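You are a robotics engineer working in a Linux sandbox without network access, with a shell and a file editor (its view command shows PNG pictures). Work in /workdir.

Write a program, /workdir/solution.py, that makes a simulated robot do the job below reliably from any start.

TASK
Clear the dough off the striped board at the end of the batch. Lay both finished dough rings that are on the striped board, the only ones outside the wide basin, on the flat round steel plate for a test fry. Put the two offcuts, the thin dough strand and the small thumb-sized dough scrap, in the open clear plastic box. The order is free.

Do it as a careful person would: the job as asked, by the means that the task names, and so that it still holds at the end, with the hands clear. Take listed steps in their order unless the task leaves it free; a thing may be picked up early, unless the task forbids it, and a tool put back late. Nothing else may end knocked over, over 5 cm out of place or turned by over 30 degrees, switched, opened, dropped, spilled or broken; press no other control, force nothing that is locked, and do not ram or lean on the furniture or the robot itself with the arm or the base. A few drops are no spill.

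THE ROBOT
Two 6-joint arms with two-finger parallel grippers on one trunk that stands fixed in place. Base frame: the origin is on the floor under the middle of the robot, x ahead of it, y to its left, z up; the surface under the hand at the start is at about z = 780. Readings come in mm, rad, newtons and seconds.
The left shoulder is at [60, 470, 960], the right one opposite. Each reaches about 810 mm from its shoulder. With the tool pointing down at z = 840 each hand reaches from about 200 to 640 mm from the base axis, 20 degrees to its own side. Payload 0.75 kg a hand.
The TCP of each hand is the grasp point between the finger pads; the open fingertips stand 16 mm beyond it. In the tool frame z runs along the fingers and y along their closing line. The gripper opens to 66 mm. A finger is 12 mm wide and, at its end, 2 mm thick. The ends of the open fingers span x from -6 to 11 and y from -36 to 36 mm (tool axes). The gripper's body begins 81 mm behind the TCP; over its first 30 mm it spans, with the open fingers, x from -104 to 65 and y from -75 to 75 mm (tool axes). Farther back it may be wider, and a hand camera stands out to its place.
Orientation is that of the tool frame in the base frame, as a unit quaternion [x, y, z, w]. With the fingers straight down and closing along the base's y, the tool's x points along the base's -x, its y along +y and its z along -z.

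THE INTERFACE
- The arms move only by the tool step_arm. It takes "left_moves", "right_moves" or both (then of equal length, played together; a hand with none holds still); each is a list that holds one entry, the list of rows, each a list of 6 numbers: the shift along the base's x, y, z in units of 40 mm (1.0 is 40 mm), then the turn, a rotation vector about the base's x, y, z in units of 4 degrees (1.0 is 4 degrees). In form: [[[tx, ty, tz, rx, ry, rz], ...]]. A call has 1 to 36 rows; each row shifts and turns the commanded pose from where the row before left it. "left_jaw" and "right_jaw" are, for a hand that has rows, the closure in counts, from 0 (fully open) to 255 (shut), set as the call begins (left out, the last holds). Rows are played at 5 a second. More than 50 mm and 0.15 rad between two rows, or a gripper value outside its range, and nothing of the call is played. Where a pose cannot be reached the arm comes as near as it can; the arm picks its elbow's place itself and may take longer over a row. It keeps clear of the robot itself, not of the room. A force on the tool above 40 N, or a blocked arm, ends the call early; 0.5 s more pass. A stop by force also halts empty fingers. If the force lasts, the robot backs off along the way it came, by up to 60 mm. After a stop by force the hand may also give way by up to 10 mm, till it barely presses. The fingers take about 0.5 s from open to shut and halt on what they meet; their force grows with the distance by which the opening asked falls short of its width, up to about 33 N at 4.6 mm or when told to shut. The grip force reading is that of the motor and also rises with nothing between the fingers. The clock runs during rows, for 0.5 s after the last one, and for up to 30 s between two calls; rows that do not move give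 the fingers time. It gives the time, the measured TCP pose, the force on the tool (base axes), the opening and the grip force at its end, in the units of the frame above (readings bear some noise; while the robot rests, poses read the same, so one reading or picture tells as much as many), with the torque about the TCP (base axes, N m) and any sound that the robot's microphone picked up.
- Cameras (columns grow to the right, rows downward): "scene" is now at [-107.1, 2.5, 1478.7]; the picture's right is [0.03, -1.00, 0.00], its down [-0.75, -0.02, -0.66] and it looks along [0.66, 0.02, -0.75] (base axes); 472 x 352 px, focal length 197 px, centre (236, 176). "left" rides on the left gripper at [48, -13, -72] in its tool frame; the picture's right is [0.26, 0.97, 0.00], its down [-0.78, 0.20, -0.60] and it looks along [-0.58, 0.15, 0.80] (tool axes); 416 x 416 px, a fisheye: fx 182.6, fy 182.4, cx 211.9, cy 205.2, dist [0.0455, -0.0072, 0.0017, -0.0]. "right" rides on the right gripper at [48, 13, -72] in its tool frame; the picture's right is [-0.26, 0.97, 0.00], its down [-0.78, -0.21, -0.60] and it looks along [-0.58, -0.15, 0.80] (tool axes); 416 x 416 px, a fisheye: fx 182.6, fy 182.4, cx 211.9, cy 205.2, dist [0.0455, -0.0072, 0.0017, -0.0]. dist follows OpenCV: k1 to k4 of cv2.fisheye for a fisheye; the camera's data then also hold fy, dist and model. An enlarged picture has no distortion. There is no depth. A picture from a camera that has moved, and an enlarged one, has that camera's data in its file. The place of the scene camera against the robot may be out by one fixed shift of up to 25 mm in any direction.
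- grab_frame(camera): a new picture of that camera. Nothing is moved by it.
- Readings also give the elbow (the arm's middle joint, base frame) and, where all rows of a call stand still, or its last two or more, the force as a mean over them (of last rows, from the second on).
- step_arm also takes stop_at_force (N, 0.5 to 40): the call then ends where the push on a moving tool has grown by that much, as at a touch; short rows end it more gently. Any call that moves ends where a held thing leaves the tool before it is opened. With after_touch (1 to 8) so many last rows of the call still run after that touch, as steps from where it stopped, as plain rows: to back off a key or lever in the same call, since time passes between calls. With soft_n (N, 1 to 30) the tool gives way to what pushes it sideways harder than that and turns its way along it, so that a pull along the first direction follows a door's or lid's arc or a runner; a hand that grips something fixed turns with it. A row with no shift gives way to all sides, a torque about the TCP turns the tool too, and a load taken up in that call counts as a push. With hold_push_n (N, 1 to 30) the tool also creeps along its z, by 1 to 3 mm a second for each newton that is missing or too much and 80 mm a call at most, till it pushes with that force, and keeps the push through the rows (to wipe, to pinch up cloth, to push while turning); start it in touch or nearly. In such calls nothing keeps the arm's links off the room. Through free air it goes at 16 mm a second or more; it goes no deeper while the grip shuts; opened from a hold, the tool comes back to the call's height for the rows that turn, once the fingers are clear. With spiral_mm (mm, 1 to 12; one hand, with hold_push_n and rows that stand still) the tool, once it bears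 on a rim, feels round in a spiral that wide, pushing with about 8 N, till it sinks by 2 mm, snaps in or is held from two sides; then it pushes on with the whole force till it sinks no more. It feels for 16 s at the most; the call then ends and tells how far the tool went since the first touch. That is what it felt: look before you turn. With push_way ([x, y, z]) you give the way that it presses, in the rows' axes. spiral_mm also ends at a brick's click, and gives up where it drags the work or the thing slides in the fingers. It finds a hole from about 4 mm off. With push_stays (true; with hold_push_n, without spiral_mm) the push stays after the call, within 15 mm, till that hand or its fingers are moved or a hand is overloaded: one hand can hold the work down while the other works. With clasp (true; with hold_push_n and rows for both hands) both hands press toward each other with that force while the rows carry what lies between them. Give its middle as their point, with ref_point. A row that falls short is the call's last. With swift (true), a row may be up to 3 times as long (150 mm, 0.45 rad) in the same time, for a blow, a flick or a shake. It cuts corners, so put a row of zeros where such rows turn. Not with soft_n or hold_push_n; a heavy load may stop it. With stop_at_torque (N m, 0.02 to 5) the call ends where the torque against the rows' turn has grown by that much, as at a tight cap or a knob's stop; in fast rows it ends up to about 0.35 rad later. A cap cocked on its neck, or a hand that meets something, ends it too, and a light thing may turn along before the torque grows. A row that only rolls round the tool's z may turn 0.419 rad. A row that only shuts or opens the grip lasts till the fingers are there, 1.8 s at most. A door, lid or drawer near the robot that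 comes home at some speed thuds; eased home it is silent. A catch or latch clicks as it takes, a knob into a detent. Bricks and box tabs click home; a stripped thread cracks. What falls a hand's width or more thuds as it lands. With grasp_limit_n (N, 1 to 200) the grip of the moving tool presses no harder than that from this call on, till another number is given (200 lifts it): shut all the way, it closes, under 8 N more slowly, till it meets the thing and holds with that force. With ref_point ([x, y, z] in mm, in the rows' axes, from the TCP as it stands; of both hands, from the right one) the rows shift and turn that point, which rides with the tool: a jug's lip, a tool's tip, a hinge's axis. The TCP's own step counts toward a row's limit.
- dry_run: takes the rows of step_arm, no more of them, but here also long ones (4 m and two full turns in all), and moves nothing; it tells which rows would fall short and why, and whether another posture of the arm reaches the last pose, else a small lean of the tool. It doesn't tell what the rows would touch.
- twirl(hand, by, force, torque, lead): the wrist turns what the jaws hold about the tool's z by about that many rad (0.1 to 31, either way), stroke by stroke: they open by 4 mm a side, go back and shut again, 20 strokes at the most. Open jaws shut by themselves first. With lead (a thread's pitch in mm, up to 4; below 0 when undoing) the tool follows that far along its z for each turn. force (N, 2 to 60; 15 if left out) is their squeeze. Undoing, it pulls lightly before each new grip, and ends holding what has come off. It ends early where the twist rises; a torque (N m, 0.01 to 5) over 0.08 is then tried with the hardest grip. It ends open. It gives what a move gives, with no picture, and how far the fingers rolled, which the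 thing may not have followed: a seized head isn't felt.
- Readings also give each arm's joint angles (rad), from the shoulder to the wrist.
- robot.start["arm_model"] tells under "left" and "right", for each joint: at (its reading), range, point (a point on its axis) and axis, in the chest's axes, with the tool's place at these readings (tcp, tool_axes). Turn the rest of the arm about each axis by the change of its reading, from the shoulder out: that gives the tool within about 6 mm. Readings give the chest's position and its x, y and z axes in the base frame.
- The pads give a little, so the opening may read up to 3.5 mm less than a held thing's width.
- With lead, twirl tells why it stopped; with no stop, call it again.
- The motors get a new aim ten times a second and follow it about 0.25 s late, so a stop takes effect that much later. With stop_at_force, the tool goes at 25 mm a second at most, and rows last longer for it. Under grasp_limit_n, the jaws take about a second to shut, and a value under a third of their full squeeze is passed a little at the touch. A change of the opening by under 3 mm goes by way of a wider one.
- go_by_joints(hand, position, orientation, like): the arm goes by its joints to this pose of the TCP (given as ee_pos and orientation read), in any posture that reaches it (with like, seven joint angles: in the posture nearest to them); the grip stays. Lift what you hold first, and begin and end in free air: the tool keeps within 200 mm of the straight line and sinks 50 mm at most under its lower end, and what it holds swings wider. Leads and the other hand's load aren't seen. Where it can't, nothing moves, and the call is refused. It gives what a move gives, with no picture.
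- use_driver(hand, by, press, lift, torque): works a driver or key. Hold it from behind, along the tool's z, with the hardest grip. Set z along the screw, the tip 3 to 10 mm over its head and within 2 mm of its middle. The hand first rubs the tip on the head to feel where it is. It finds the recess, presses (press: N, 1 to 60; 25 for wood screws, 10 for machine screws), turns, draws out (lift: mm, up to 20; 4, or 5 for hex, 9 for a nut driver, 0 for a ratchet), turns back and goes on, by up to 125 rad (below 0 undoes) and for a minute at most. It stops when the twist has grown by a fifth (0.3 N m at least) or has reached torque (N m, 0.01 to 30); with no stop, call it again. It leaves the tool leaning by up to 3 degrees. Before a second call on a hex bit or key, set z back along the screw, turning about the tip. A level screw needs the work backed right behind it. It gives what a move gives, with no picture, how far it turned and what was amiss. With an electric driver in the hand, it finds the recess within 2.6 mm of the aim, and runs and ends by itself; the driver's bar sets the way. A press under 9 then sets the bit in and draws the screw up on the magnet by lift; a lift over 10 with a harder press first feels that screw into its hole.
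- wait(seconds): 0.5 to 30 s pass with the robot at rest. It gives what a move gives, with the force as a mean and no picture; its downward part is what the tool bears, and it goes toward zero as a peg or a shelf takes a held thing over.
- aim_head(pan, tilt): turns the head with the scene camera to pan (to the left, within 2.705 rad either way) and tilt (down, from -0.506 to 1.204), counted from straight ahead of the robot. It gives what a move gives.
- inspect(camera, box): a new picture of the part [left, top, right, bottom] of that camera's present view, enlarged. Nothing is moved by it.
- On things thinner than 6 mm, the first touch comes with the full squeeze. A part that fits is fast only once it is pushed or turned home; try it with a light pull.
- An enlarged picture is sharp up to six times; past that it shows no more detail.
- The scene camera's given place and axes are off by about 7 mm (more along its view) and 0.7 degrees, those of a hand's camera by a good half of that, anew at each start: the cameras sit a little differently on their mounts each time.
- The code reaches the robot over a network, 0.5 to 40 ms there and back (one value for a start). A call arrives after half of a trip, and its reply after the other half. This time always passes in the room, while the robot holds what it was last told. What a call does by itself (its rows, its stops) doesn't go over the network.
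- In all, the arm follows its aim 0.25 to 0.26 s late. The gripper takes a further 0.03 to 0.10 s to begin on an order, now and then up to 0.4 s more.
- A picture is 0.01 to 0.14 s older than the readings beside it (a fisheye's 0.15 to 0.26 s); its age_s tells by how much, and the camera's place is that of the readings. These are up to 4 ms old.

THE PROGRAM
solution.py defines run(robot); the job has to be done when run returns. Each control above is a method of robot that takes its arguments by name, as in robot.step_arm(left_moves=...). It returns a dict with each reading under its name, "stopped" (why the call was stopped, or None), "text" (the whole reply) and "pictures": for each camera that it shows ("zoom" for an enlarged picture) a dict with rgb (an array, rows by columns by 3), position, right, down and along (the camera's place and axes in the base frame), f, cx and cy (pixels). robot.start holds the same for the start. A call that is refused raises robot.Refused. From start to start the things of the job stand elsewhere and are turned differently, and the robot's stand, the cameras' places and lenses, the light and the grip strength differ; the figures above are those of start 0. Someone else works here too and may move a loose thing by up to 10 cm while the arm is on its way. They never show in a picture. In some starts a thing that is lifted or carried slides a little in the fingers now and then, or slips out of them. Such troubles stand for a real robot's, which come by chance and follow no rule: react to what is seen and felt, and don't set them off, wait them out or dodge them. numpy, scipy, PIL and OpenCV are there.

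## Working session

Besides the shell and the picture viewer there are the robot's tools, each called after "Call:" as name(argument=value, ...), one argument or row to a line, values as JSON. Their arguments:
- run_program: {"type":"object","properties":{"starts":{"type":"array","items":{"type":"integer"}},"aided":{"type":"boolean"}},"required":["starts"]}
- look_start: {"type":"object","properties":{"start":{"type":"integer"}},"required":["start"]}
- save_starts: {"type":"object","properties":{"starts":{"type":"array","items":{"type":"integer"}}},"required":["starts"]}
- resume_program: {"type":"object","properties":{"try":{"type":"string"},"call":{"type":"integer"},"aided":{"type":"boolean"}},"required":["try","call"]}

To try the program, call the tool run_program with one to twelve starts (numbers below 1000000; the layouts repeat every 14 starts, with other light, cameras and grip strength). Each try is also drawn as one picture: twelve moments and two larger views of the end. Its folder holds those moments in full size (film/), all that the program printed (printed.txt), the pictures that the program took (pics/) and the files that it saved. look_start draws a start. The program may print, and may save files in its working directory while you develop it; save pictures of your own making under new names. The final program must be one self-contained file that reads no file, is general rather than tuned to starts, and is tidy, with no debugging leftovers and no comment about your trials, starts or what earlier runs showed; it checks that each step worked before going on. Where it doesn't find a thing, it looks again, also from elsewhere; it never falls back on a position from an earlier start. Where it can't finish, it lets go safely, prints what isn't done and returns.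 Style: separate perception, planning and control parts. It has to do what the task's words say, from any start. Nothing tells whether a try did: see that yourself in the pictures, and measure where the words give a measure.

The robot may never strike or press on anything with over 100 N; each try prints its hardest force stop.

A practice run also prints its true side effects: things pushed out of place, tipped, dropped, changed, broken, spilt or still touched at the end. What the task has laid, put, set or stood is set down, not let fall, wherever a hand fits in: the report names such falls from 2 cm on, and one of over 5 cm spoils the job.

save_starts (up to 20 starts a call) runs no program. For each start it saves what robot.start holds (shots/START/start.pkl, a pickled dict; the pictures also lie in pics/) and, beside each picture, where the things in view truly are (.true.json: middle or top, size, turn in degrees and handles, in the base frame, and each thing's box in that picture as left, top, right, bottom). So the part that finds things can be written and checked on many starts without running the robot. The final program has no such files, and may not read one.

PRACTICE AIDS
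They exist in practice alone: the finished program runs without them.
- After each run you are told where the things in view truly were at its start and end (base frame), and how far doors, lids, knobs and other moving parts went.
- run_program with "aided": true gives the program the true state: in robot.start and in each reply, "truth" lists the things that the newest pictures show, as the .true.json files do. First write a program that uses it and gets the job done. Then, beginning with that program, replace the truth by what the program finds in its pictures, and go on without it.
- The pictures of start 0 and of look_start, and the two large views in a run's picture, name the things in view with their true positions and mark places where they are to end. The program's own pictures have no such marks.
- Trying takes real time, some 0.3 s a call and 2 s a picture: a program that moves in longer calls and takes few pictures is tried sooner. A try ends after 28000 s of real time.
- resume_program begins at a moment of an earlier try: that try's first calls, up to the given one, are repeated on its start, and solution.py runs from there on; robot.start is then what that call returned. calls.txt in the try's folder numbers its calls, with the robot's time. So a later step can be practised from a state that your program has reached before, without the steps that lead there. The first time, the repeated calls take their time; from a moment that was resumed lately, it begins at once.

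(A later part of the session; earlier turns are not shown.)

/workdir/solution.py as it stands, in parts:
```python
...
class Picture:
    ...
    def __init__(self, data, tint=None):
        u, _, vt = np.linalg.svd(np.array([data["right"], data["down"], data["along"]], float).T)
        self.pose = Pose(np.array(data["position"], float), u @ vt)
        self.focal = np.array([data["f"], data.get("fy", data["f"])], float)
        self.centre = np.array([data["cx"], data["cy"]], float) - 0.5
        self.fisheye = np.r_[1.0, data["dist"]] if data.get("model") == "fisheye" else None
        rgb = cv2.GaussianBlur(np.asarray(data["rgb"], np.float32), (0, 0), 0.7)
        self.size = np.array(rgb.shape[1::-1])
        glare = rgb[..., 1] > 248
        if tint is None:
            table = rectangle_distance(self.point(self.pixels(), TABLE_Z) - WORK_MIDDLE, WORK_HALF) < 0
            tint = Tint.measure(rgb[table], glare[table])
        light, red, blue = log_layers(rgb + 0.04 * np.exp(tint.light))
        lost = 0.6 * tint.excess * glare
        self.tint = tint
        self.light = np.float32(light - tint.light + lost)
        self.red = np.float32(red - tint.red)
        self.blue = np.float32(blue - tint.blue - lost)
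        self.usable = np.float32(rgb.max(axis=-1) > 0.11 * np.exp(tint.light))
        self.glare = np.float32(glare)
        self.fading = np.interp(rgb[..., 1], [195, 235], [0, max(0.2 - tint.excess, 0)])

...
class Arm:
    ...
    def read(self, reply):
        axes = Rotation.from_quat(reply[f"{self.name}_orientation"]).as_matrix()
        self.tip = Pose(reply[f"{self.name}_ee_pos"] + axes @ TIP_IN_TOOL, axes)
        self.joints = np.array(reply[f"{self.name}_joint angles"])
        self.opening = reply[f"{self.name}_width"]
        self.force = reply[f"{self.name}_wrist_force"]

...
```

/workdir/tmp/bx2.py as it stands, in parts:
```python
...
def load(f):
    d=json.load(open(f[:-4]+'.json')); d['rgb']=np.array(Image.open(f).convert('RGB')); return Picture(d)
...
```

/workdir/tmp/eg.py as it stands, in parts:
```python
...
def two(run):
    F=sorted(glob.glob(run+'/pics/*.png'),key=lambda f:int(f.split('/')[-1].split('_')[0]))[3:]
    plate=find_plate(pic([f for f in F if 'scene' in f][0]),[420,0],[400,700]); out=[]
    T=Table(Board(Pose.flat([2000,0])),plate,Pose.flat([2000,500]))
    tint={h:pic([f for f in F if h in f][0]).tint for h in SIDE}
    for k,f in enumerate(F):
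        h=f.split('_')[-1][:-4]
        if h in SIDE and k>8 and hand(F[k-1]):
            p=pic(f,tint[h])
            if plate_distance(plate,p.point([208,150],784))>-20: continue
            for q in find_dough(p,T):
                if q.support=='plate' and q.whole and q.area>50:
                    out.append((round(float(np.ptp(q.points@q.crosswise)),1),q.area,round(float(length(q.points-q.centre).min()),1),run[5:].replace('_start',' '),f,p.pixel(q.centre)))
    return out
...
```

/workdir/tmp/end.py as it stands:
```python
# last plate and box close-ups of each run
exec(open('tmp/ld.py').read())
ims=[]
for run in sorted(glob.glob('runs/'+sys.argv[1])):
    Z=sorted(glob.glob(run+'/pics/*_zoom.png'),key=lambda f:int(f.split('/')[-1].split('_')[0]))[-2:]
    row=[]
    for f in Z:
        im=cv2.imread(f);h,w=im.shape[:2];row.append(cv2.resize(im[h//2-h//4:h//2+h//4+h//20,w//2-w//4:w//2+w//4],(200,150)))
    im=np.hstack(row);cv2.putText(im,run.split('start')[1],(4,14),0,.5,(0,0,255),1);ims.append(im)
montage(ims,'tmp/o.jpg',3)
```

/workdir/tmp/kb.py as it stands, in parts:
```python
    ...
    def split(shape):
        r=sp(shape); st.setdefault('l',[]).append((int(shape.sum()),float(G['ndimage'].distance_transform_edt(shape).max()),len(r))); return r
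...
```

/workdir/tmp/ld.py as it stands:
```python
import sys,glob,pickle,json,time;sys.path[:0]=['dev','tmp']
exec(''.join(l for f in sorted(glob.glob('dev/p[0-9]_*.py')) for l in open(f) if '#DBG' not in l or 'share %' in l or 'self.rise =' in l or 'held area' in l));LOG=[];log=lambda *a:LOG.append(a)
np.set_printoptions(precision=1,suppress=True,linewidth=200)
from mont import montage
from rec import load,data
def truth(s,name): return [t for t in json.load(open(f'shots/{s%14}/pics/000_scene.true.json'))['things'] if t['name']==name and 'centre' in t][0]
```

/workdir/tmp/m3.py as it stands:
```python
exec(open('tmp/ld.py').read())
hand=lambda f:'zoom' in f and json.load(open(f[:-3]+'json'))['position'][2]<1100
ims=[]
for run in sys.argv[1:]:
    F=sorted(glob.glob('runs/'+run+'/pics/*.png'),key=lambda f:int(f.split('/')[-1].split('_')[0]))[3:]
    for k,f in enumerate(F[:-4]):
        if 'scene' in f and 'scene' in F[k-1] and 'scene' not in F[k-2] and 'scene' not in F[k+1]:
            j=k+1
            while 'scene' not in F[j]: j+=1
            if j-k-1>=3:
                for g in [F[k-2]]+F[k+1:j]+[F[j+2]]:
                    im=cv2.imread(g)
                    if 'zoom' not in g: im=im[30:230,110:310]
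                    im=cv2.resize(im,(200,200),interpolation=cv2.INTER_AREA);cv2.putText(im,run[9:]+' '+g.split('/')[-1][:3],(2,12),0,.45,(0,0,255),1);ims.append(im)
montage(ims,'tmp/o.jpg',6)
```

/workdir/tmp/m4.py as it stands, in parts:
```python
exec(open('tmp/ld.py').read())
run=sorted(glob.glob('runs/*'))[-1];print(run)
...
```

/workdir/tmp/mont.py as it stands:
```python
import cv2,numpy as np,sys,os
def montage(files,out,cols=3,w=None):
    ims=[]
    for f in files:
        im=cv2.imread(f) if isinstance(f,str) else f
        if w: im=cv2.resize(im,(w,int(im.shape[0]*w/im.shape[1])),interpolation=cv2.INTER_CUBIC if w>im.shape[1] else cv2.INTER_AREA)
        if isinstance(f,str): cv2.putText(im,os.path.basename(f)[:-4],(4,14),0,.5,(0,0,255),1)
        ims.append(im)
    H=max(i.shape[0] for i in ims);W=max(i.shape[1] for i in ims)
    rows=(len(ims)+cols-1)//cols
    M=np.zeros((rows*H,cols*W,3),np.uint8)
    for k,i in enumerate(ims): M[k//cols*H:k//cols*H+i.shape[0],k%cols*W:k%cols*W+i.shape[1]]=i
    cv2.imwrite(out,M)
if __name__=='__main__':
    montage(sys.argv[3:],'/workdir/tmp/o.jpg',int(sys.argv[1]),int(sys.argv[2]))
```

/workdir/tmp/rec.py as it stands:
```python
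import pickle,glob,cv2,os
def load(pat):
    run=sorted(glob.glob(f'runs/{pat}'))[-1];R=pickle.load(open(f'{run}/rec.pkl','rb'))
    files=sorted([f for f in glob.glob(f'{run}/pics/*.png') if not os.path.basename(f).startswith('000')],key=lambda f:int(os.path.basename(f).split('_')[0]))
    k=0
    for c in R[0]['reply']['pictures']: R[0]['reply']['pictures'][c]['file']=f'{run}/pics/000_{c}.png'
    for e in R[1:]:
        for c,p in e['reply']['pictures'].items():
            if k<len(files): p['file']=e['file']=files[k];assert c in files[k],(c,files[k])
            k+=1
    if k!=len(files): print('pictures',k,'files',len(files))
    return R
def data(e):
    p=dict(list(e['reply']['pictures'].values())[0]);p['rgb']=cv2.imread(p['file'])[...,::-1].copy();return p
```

View /workdir/tmp/o.jpg

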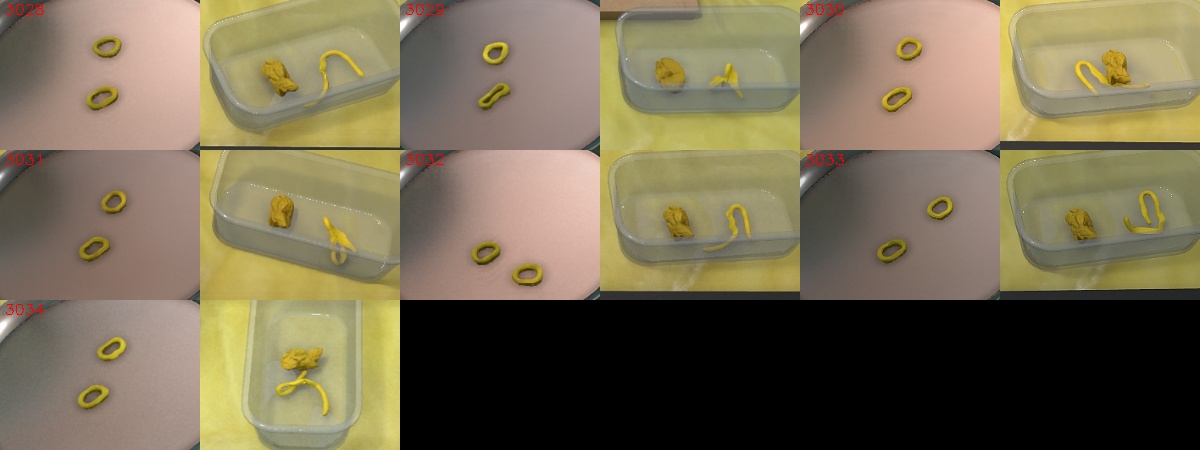

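Call:
run_program(
  starts=[3035,3036,3037,3038,3039,3040,3041],
)

```text
start 3035: the program ran to its end; ended at 272 s after 238 calls; force stops 0; side effects: none; picture: runs/088_start3035/film.png
truly, at the start (base frame, mm): steel plate top [400.0, 170.0, 784.0], turned -90.0 degrees; dough strand middle [541.0, -140.0, 798.0]; food box middle [319.0, -33.0, 810.0], turned -174.0 degrees; dough scrap middle [498.0, -221.0, 804.0]; steel plate middle [400.0, 170.0, 792.0], turned -90.0 degrees; striped board middle [540.0, -107.0, 788.0], turned -90.0 degrees; pail lid middle [600.0, 420.0, 1048.0], turned -90.0 degrees; white pail middle [600.0, 420.0, 916.0], turned -90.0 degrees; pail handle middle [536.0, 502.0, 982.0], turned to -0.0 degrees (shut 0.0, open 200.0)
truly, at the end (base frame, mm): dough ring middle [384.0, 183.0, 786.0]; steel plate top [402.0, 170.0, 784.0], turned -90.0 degrees; dough ring middle [434.0, 166.0, 786.0]; dough strand middle [299.0, -28.0, 787.0]; food box middle [319.0, -33.0, 810.0], turned -174.0 degrees; dough scrap middle [335.0, -34.0, 793.0]; pail lid middle [600.0, 420.0, 1048.0], turned -90.0 degrees; steel plate middle [402.0, 170.0, 792.0], turned -90.0 degrees; bottle cap middle [340.0, 700.0, 1028.0], turned -90.0 degrees; white pail middle [600.0, 420.0, 916.0], turned -90.0 degrees; lid middle [400.0, -570.0, 798.0], turned -90.0 degrees; green water bottle middle [340.0, 700.0, 907.0], turned -90.0 degrees
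truly, parts that move: pail handle turns from 0 (shut) to 200 (open) degrees: -0 at the start, -0 to -0 on the way, -0 at the end; hanging ring turns from -1 (shut) to 100 (open) degrees: -0.4 at the start, -0.4 to -0.4 on the way, -0.4 at the end
Setback: the strand is not in the fingers

start 3036: the program ran to its end; ended at 240 s after 213 calls; force stops 0; side effects: none; picture: runs/088_start3036/film.png
truly, at the start (base frame, mm): steel plate top [350.0, 220.0, 784.0], turned -90.0 degrees; dough ring middle [430.0, 60.0, 798.0]; dough strand middle [491.0, -90.0, 798.0]; food box middle [297.0, -184.0, 810.0], turned -67.0 degrees; dough scrap middle [448.0, -171.0, 804.0]; steel plate middle [350.0, 220.0, 792.0], turned -90.0 degrees; striped board middle [490.0, -57.0, 788.0], turned -90.0 degrees
truly, at the end (base frame, mm): dough ring middle [321.0, 227.0, 786.0]; steel plate top [349.0, 220.0, 784.0], turned -90.0 degrees; dough ring middle [379.0, 223.0, 786.0]; dough strand middle [303.0, -213.0, 788.0]; food box middle [297.0, -184.0, 810.0], turned -67.0 degrees; dough scrap middle [290.0, -164.0, 793.0]; pail lid middle [551.0, 469.0, 1048.0], turned -90.0 degrees; pail handle middle [486.0, 552.0, 982.0], turned to -0.0 degrees (shut 0.0, open 200.0); steel plate middle [349.0, 220.0, 792.0], turned -90.0 degrees; lid middle [350.0, -520.0, 798.0], turned -90.0 degrees; white pail middle [551.0, 469.0, 916.0], turned -90.0 degrees; hanging ring middle [487.0, 105.0, 785.0], turned to -0.4 degrees (shut -1.0, open 100.0)
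truly, parts that move: pail handle turns from 0 (shut) to 200 (open) degrees: -0 at the start, -0 to -0 on the way, -0 at the end; hanging ring turns from -1 (shut) to 100 (open) degrees: -0.4 at the start, -0.4 to -0.4 on the way, -0.4 at the end
Freeing dough that clings to the right hand.

start 3037: the program ran to its end; ended at 228 s after 200 calls; force stops 0; side effects: none; picture: runs/088_start3037/film.png
truly, at the start (base frame, mm): steel plate top [400.0, 170.0, 784.0], turned -90.0 degrees; dough strand middle [541.0, -140.0, 798.0]; food box middle [319.0, -135.0, 810.0], turned -144.0 degrees; dough scrap middle [498.0, -221.0, 804.0]; steel plate middle [400.0, 170.0, 792.0], turned -90.0 degrees; striped board middle [540.0, -107.0, 788.0], turned -90.0 degrees; pail lid middle [601.0, 419.0, 1048.0], turned -90.0 degrees; white pail middle [601.0, 419.0, 916.0], turned -90.0 degrees; pail handle middle [536.0, 502.0, 982.0], turned to -0.0 degrees (shut 0.0, open 200.0)
truly, at the end (base frame, mm): dough ring middle [374.0, 183.0, 786.0]; steel plate top [399.0, 170.0, 784.0], turned -90.0 degrees; dough ring middle [427.0, 169.0, 786.0]; dough strand middle [314.0, -146.0, 787.0]; food box middle [319.0, -135.0, 810.0], turned -144.0 degrees; dough scrap middle [332.0, -123.0, 794.0]; pail lid middle [601.0, 419.0, 1048.0], turned -90.0 degrees; steel plate middle [399.0, 170.0, 792.0], turned -90.0 degrees; bottle cap middle [340.0, 700.0, 1028.0], turned -90.0 degrees; lid middle [400.0, -570.0, 798.0], turned -90.0 degrees; white pail middle [601.0, 419.0, 916.0], turned -90.0 degrees
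truly, parts that move: pail handle turns from 0 (shut) to 200 (open) degrees: -0 at the start, -0 to -0 on the way, -0 at the end; hanging ring turns from -1 (shut) to 100 (open) degrees: -0.4 at the start, -0.4 to -0.4 on the way, -0.4 at the end

start 3038: the program ran to its end; ended at 276 s after 240 calls; force stops 0; side effects: none; picture: runs/088_start3038/film.png
truly, at the start (base frame, mm): dough ring middle [560.0, -40.0, 798.0]; steel plate top [400.0, 120.0, 784.0], turned -90.0 degrees; dough ring middle [480.0, -40.0, 798.0]; food box middle [318.0, -309.0, 810.0], turned 50.0 degrees; dough scrap middle [498.0, -271.0, 804.0]; steel plate middle [400.0, 120.0, 792.0], turned -90.0 degrees; striped board middle [540.0, -157.0, 788.0], turned -90.0 degrees; pail lid middle [601.0, 369.0, 1048.0], turned -90.0 degrees; lid middle [400.0, -620.0, 798.0], turned -90.0 degrees; white pail middle [601.0, 369.0, 916.0], turned -90.0 degrees
truly, at the end (base frame, mm): dough ring middle [390.0, 145.0, 786.0]; steel plate top [400.0, 120.0, 784.0], turned -90.0 degrees; dough strand middle [306.0, -320.0, 787.0]; food box middle [318.0, -309.0, 810.0], turned 50.0 degrees; dough scrap middle [331.0, -301.0, 793.0]; pail handle middle [536.0, 452.0, 982.0], turned to -0.0 degrees (shut 0.0, open 200.0); pail lid middle [601.0, 369.0, 1048.0], turned -90.0 degrees; bottle cap middle [340.0, 650.0, 1028.0], turned -90.0 degrees; white pail middle [601.0, 369.0, 916.0], turned -90.0 degrees; steel plate middle [400.0, 120.0, 792.0], turned -90.0 degrees; green water bottle middle [340.0, 650.0, 907.0], turned -90.0 degrees; striped board middle [540.0, -156.0, 788.0], turned -90.0 degrees; lid middle [400.0, -620.0, 798.0], turned -90.0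 degrees
truly, parts that move: pail handle turns from 0 (shut) to 200 (open) degrees: -0 at the start, -0 to -0 on the way, -0 at the end; hanging ring turns from -1 (shut) to 100 (open) degrees: -0.4 at the start, -0.4 to -0.4 on the way, -0.4 at the end
Setback: the ring was not picked up

start 3039: the program ran to its end; ended at 263 s after 233 calls; force stops 0; side effects: none; picture: runs/088_start3039/film.png
truly, at the start (base frame, mm): steel plate top [350.0, 220.0, 784.0], turned -90.0 degrees; dough ring middle [430.0, 60.0, 798.0]; dough strand middle [491.0, -90.0, 798.0]; food box middle [279.0, -181.0, 810.0], turned -13.0 degrees; dough scrap middle [448.0, -171.0, 804.0]; steel plate middle [350.0, 220.0, 792.0], turned -90.0 degrees; pail lid middle [550.0, 470.0, 1048.0], turned -90.0 degrees; white pail middle [550.0, 470.0, 916.0], turned -90.0 degrees; pail handle middle [486.0, 552.0, 982.0], turned to -0.0 degrees (shut 0.0, open 200.0); striped board middle [490.0, -57.0, 788.0], turned -90.0 degrees; small steel dish middle [724.0, 350.0, 869.0], turned -90.0 degrees; small steel tin lid middle [723.0, 355.0, 846.0], turned -90.0 degrees; small steel tin middle [723.0, 355.0, 815.0], turned -90.0 degrees
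truly, at the end (base frame, mm): dough ring middle [325.0, 225.0, 786.0]; steel plate top [350.0, 220.0, 784.0], turned -90.0 degrees; dough ring middle [378.0, 220.0, 786.0]; dough strand middle [300.0, -187.0, 788.0]; food box middle [279.0, -181.0, 810.0], turned -13.0 degrees; dough scrap middle [262.0, -173.0, 793.0]; pail lid middle [550.0, 470.0, 1048.0], turned -90.0 degrees; pail handle middle [486.0, 552.0, 982.0], turned to -0.0 degrees (shut 0.0, open 200.0); steel plate middle [350.0, 220.0, 792.0], turned -90.0 degrees; lid middle [350.0, -520.0, 798.0], turned -90.0 degrees; white pail middle [550.0, 470.0, 916.0], turned -90.0 degrees; hanging ring middle [487.0, 106.0, 785.0], turned to -0.4 degrees (shut -1.0, open 100.0)
truly, parts that move: pail handle turns from 0 (shut) to 200 (open) degrees: -0 at the start, -0 to -0 on the way, -0 at the end; hanging ring turns from -1 (shut) to 100 (open) degrees: -0.4 at the start, -0.4 to -0.4 on the way, -0.4 at the end
Setback: the ring was not picked up

start 3040: the program ran to its end; ended at 317 s after 271 calls; force stops 0; side effects: none; picture: runs/088_start3040/film.png
truly, at the start (base frame, mm): steel plate top [400.0, 120.0, 784.0], turned -90.0 degrees; dough strand middle [541.0, -190.0, 798.0]; food box middle [327.0, -130.0, 810.0], turned -96.0 degrees; dough scrap middle [498.0, -271.0, 804.0]; steel plate middle [400.0, 120.0, 792.0], turned -90.0 degrees; striped board middle [540.0, -157.0, 788.0], turned -90.0 degrees; pail lid middle [601.0, 369.0, 1048.0], turned -90.0 degrees; white pail middle [601.0, 369.0, 916.0], turned -90.0 degrees; pail handle middle [536.0, 452.0, 982.0], turned to -0.0 degrees (shut 0.0, open 200.0)
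truly, at the end (base frame, mm): steel plate top [399.0, 119.0, 784.0], turned -90.0 degrees; dough strand middle [325.0, -150.0, 786.0]; food box middle [327.0, -130.0, 810.0], turned -96.0 degrees; dough scrap middle [336.0, -120.0, 793.0]; pail handle middle [536.0, 452.0, 982.0], turned to -0.0 degrees (shut 0.0, open 200.0); pail lid middle [601.0, 369.0, 1048.0], turned -90.0 degrees; bottle cap middle [340.0, 650.0, 1028.0], turned -90.0 degrees; white pail middle [601.0, 369.0, 916.0], turned -90.0 degrees; steel plate middle [399.0, 119.0, 792.0], turned -90.0 degrees; green water bottle middle [340.0, 650.0, 907.0], turned -90.0 degrees; striped board middle [540.0, -157.0, 788.0], turned -90.0 degrees; lid middle [400.0, -620.0, 798.0], turned -90.0 degrees
truly, parts that move: pail handle turns from 0 (shut) to 200 (open) degrees: -0 at the start, -0 to -0 on the way, -0 at the end; hanging ring turns from -1 (shut) to 100 (open) degrees: -0.4 at the start, -0.4 to -0.4 on the way, -0.4 at the end
Setback: the ring was not picked up
Setback: the ring was not picked up

start 3041: the program ran to its end; ended at 221 s after 197 calls; force stops 0; side effects: none; picture: runs/088_start3041/film.png
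truly, at the start (base frame, mm): dough ring middle [510.0, 60.0, 798.0]; steel plate top [350.0, 220.0, 784.0], turned -90.0 degrees; dough ring middle [430.0, 60.0, 798.0]; dough strand middle [491.0, -90.0, 798.0]; food box middle [287.0, -195.0, 810.0], turned -104.0 degrees; dough scrap middle [448.0, -171.0, 804.0]; steel plate middle [350.0, 220.0, 792.0], turned -90.0 degrees; striped board middle [490.0, -57.0, 788.0], turned -90.0 degrees; pail lid middle [550.0, 470.0, 1048.0], turned -90.0 degrees; white pail middle [550.0, 470.0, 916.0], turned -90.0 degrees; pail handle middle [486.0, 552.0, 982.0], turned to -0.0 degrees (shut 0.0, open 200.0); dough lump middle [730.0, -162.0, 812.0]
truly, at the end (base frame, mm): dough ring middle [324.0, 230.0, 786.0]; steel plate top [349.0, 220.0, 784.0], turned -90.0 degrees; dough ring middle [381.0, 223.0, 786.0]; dough strand middle [275.0, -217.0, 787.0]; food box middle [287.0, -195.0, 810.0], turned -104.0 degrees; dough scrap middle [294.0, -172.0, 794.0]; pail lid middle [550.0, 470.0, 1048.0], turned -90.0 degrees; pail handle middle [486.0, 552.0, 982.0], turned to -0.0 degrees (shut 0.0, open 200.0); steel plate middle [349.0, 220.0, 792.0], turned -90.0 degrees; lid middle [350.0, -520.0, 798.0], turned -90.0 degrees; white pail middle [550.0, 470.0, 916.0], turned -90.0 degrees; hanging ring middle [487.0, 105.0, 785.0], turned to -0.4 degrees (shut -1.0, open 100.0)
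truly, parts that move: pail handle turns from 0 (shut) to 200 (open) degrees: -0 at the start, -0 to -0 on the way, -0 at the end; hanging ring turns from -1 (shut) to 100 (open) degrees: -0.4 at the start, -0.4 to -0.4 on the way, -0.4 at the end
```

```bash
cd /workdir && cp solution.py tmp/sol_087.py; python tmp/end.py '088*'; cp tmp/o.jpg tmp/o2.jpg; python tmp/m3.py 087_start3032; python - <<'E'
import cv2,numpy as np
a=cv2.imread('/workdir/tmp/o2.jpg');b=cv2.imread('/workdir/tmp/o.jpg')
cv2.imwrite('/workdir/tmp/o.jpg',np.vstack([a,b[:400]]))
E
```

```text
(no output)
```

View /workdir/tmp/o.jpg

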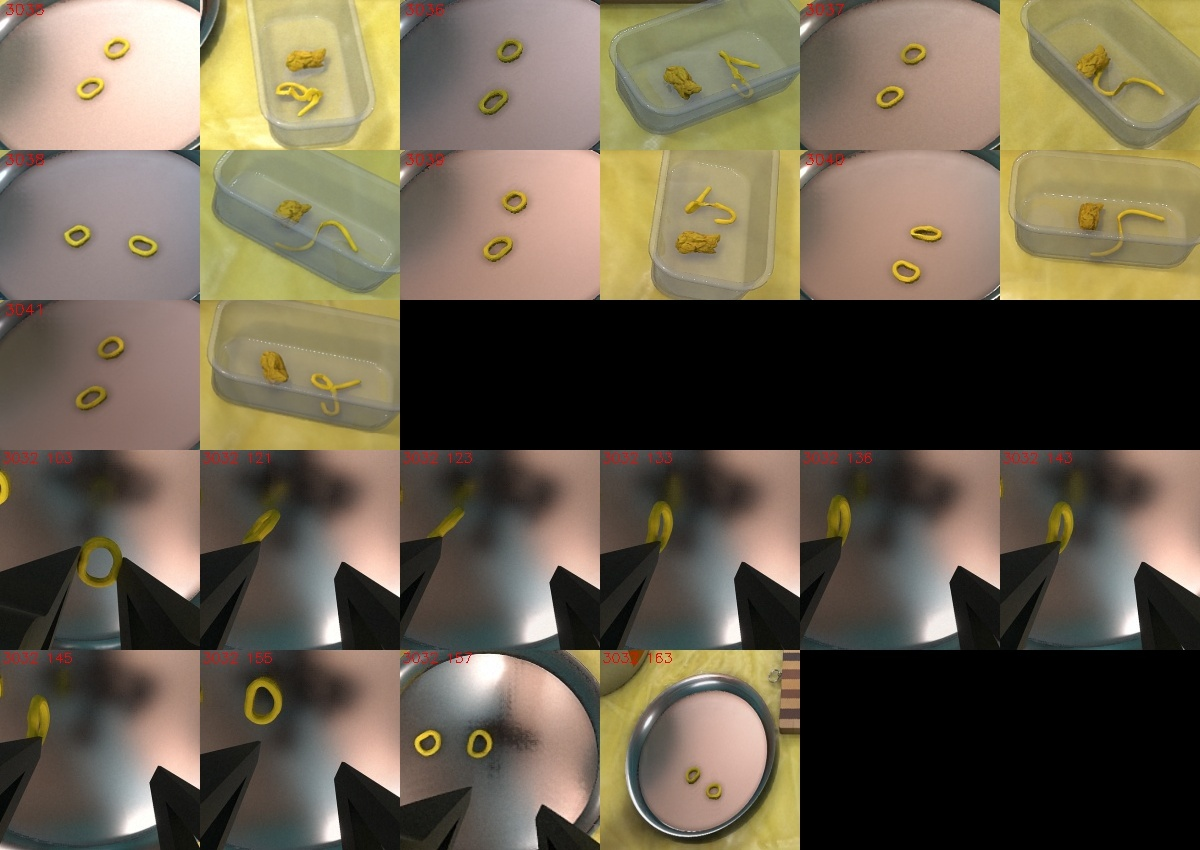

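```bash
cd /workdir && cmp solution.py runs/088_start3041/solution.py && cmp solution.py runs/087_start3028/solution.py && echo same; cat > tmp/m5.py <<'E'
exec(open('tmp/ld.py').read())
hand=lambda f:'zoom' in f and json.load(open(f[:-3]+'json'))['position'][2]<1100
ims=[]
def add(run,g):
    im=cv2.imread(g)
    if 'zoom' not in g: im=im[70:270,110:310]
    im=cv2.resize(im,(200,200),interpolation=cv2.INTER_AREA);cv2.putText(im,run[9:]+' '+g.split('/')[-1][:3],(2,12),0,.45,(0,0,255),1);ims.append(im)
def grasps(run):
    F=sorted(glob.glob('runs/'+run+'/pics/*.png'),key=lambda f:int(f.split('/')[-1].split('_')[0]))
    return F,[k for k,f in enumerate(F[:-1]) if 'scene' in f and hand(F[k+1]) and 'zoom' not in F[k-1] and 'scene' not in F[k-1]]
F,K=grasps('088_start3035');k=K[2]
for g in [F[k-1]]+[g for g in F[k+1:k+8] if 'zoom' in g][:5]: add('088_start3035',g)
for run in ('087_start3029','088_start3038','088_start3039','088_start3040'):
    F,K=grasps(run)
    for k in K:
        if not hand(F[k+3]): add(run,F[k+1])
montage(ims,'tmp/o.jpg',6)
E
python tmp/m5.py
```

```text
same
```

View /workdir/tmp/o.jpg

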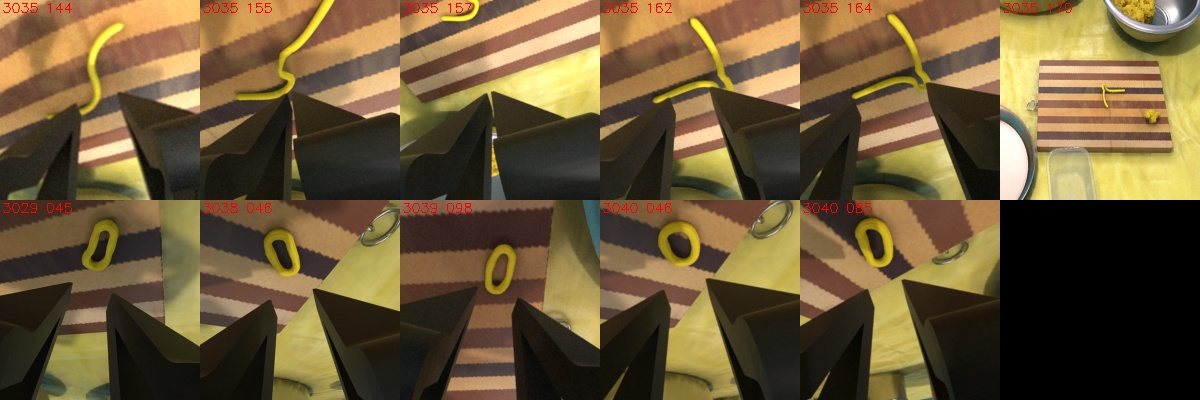

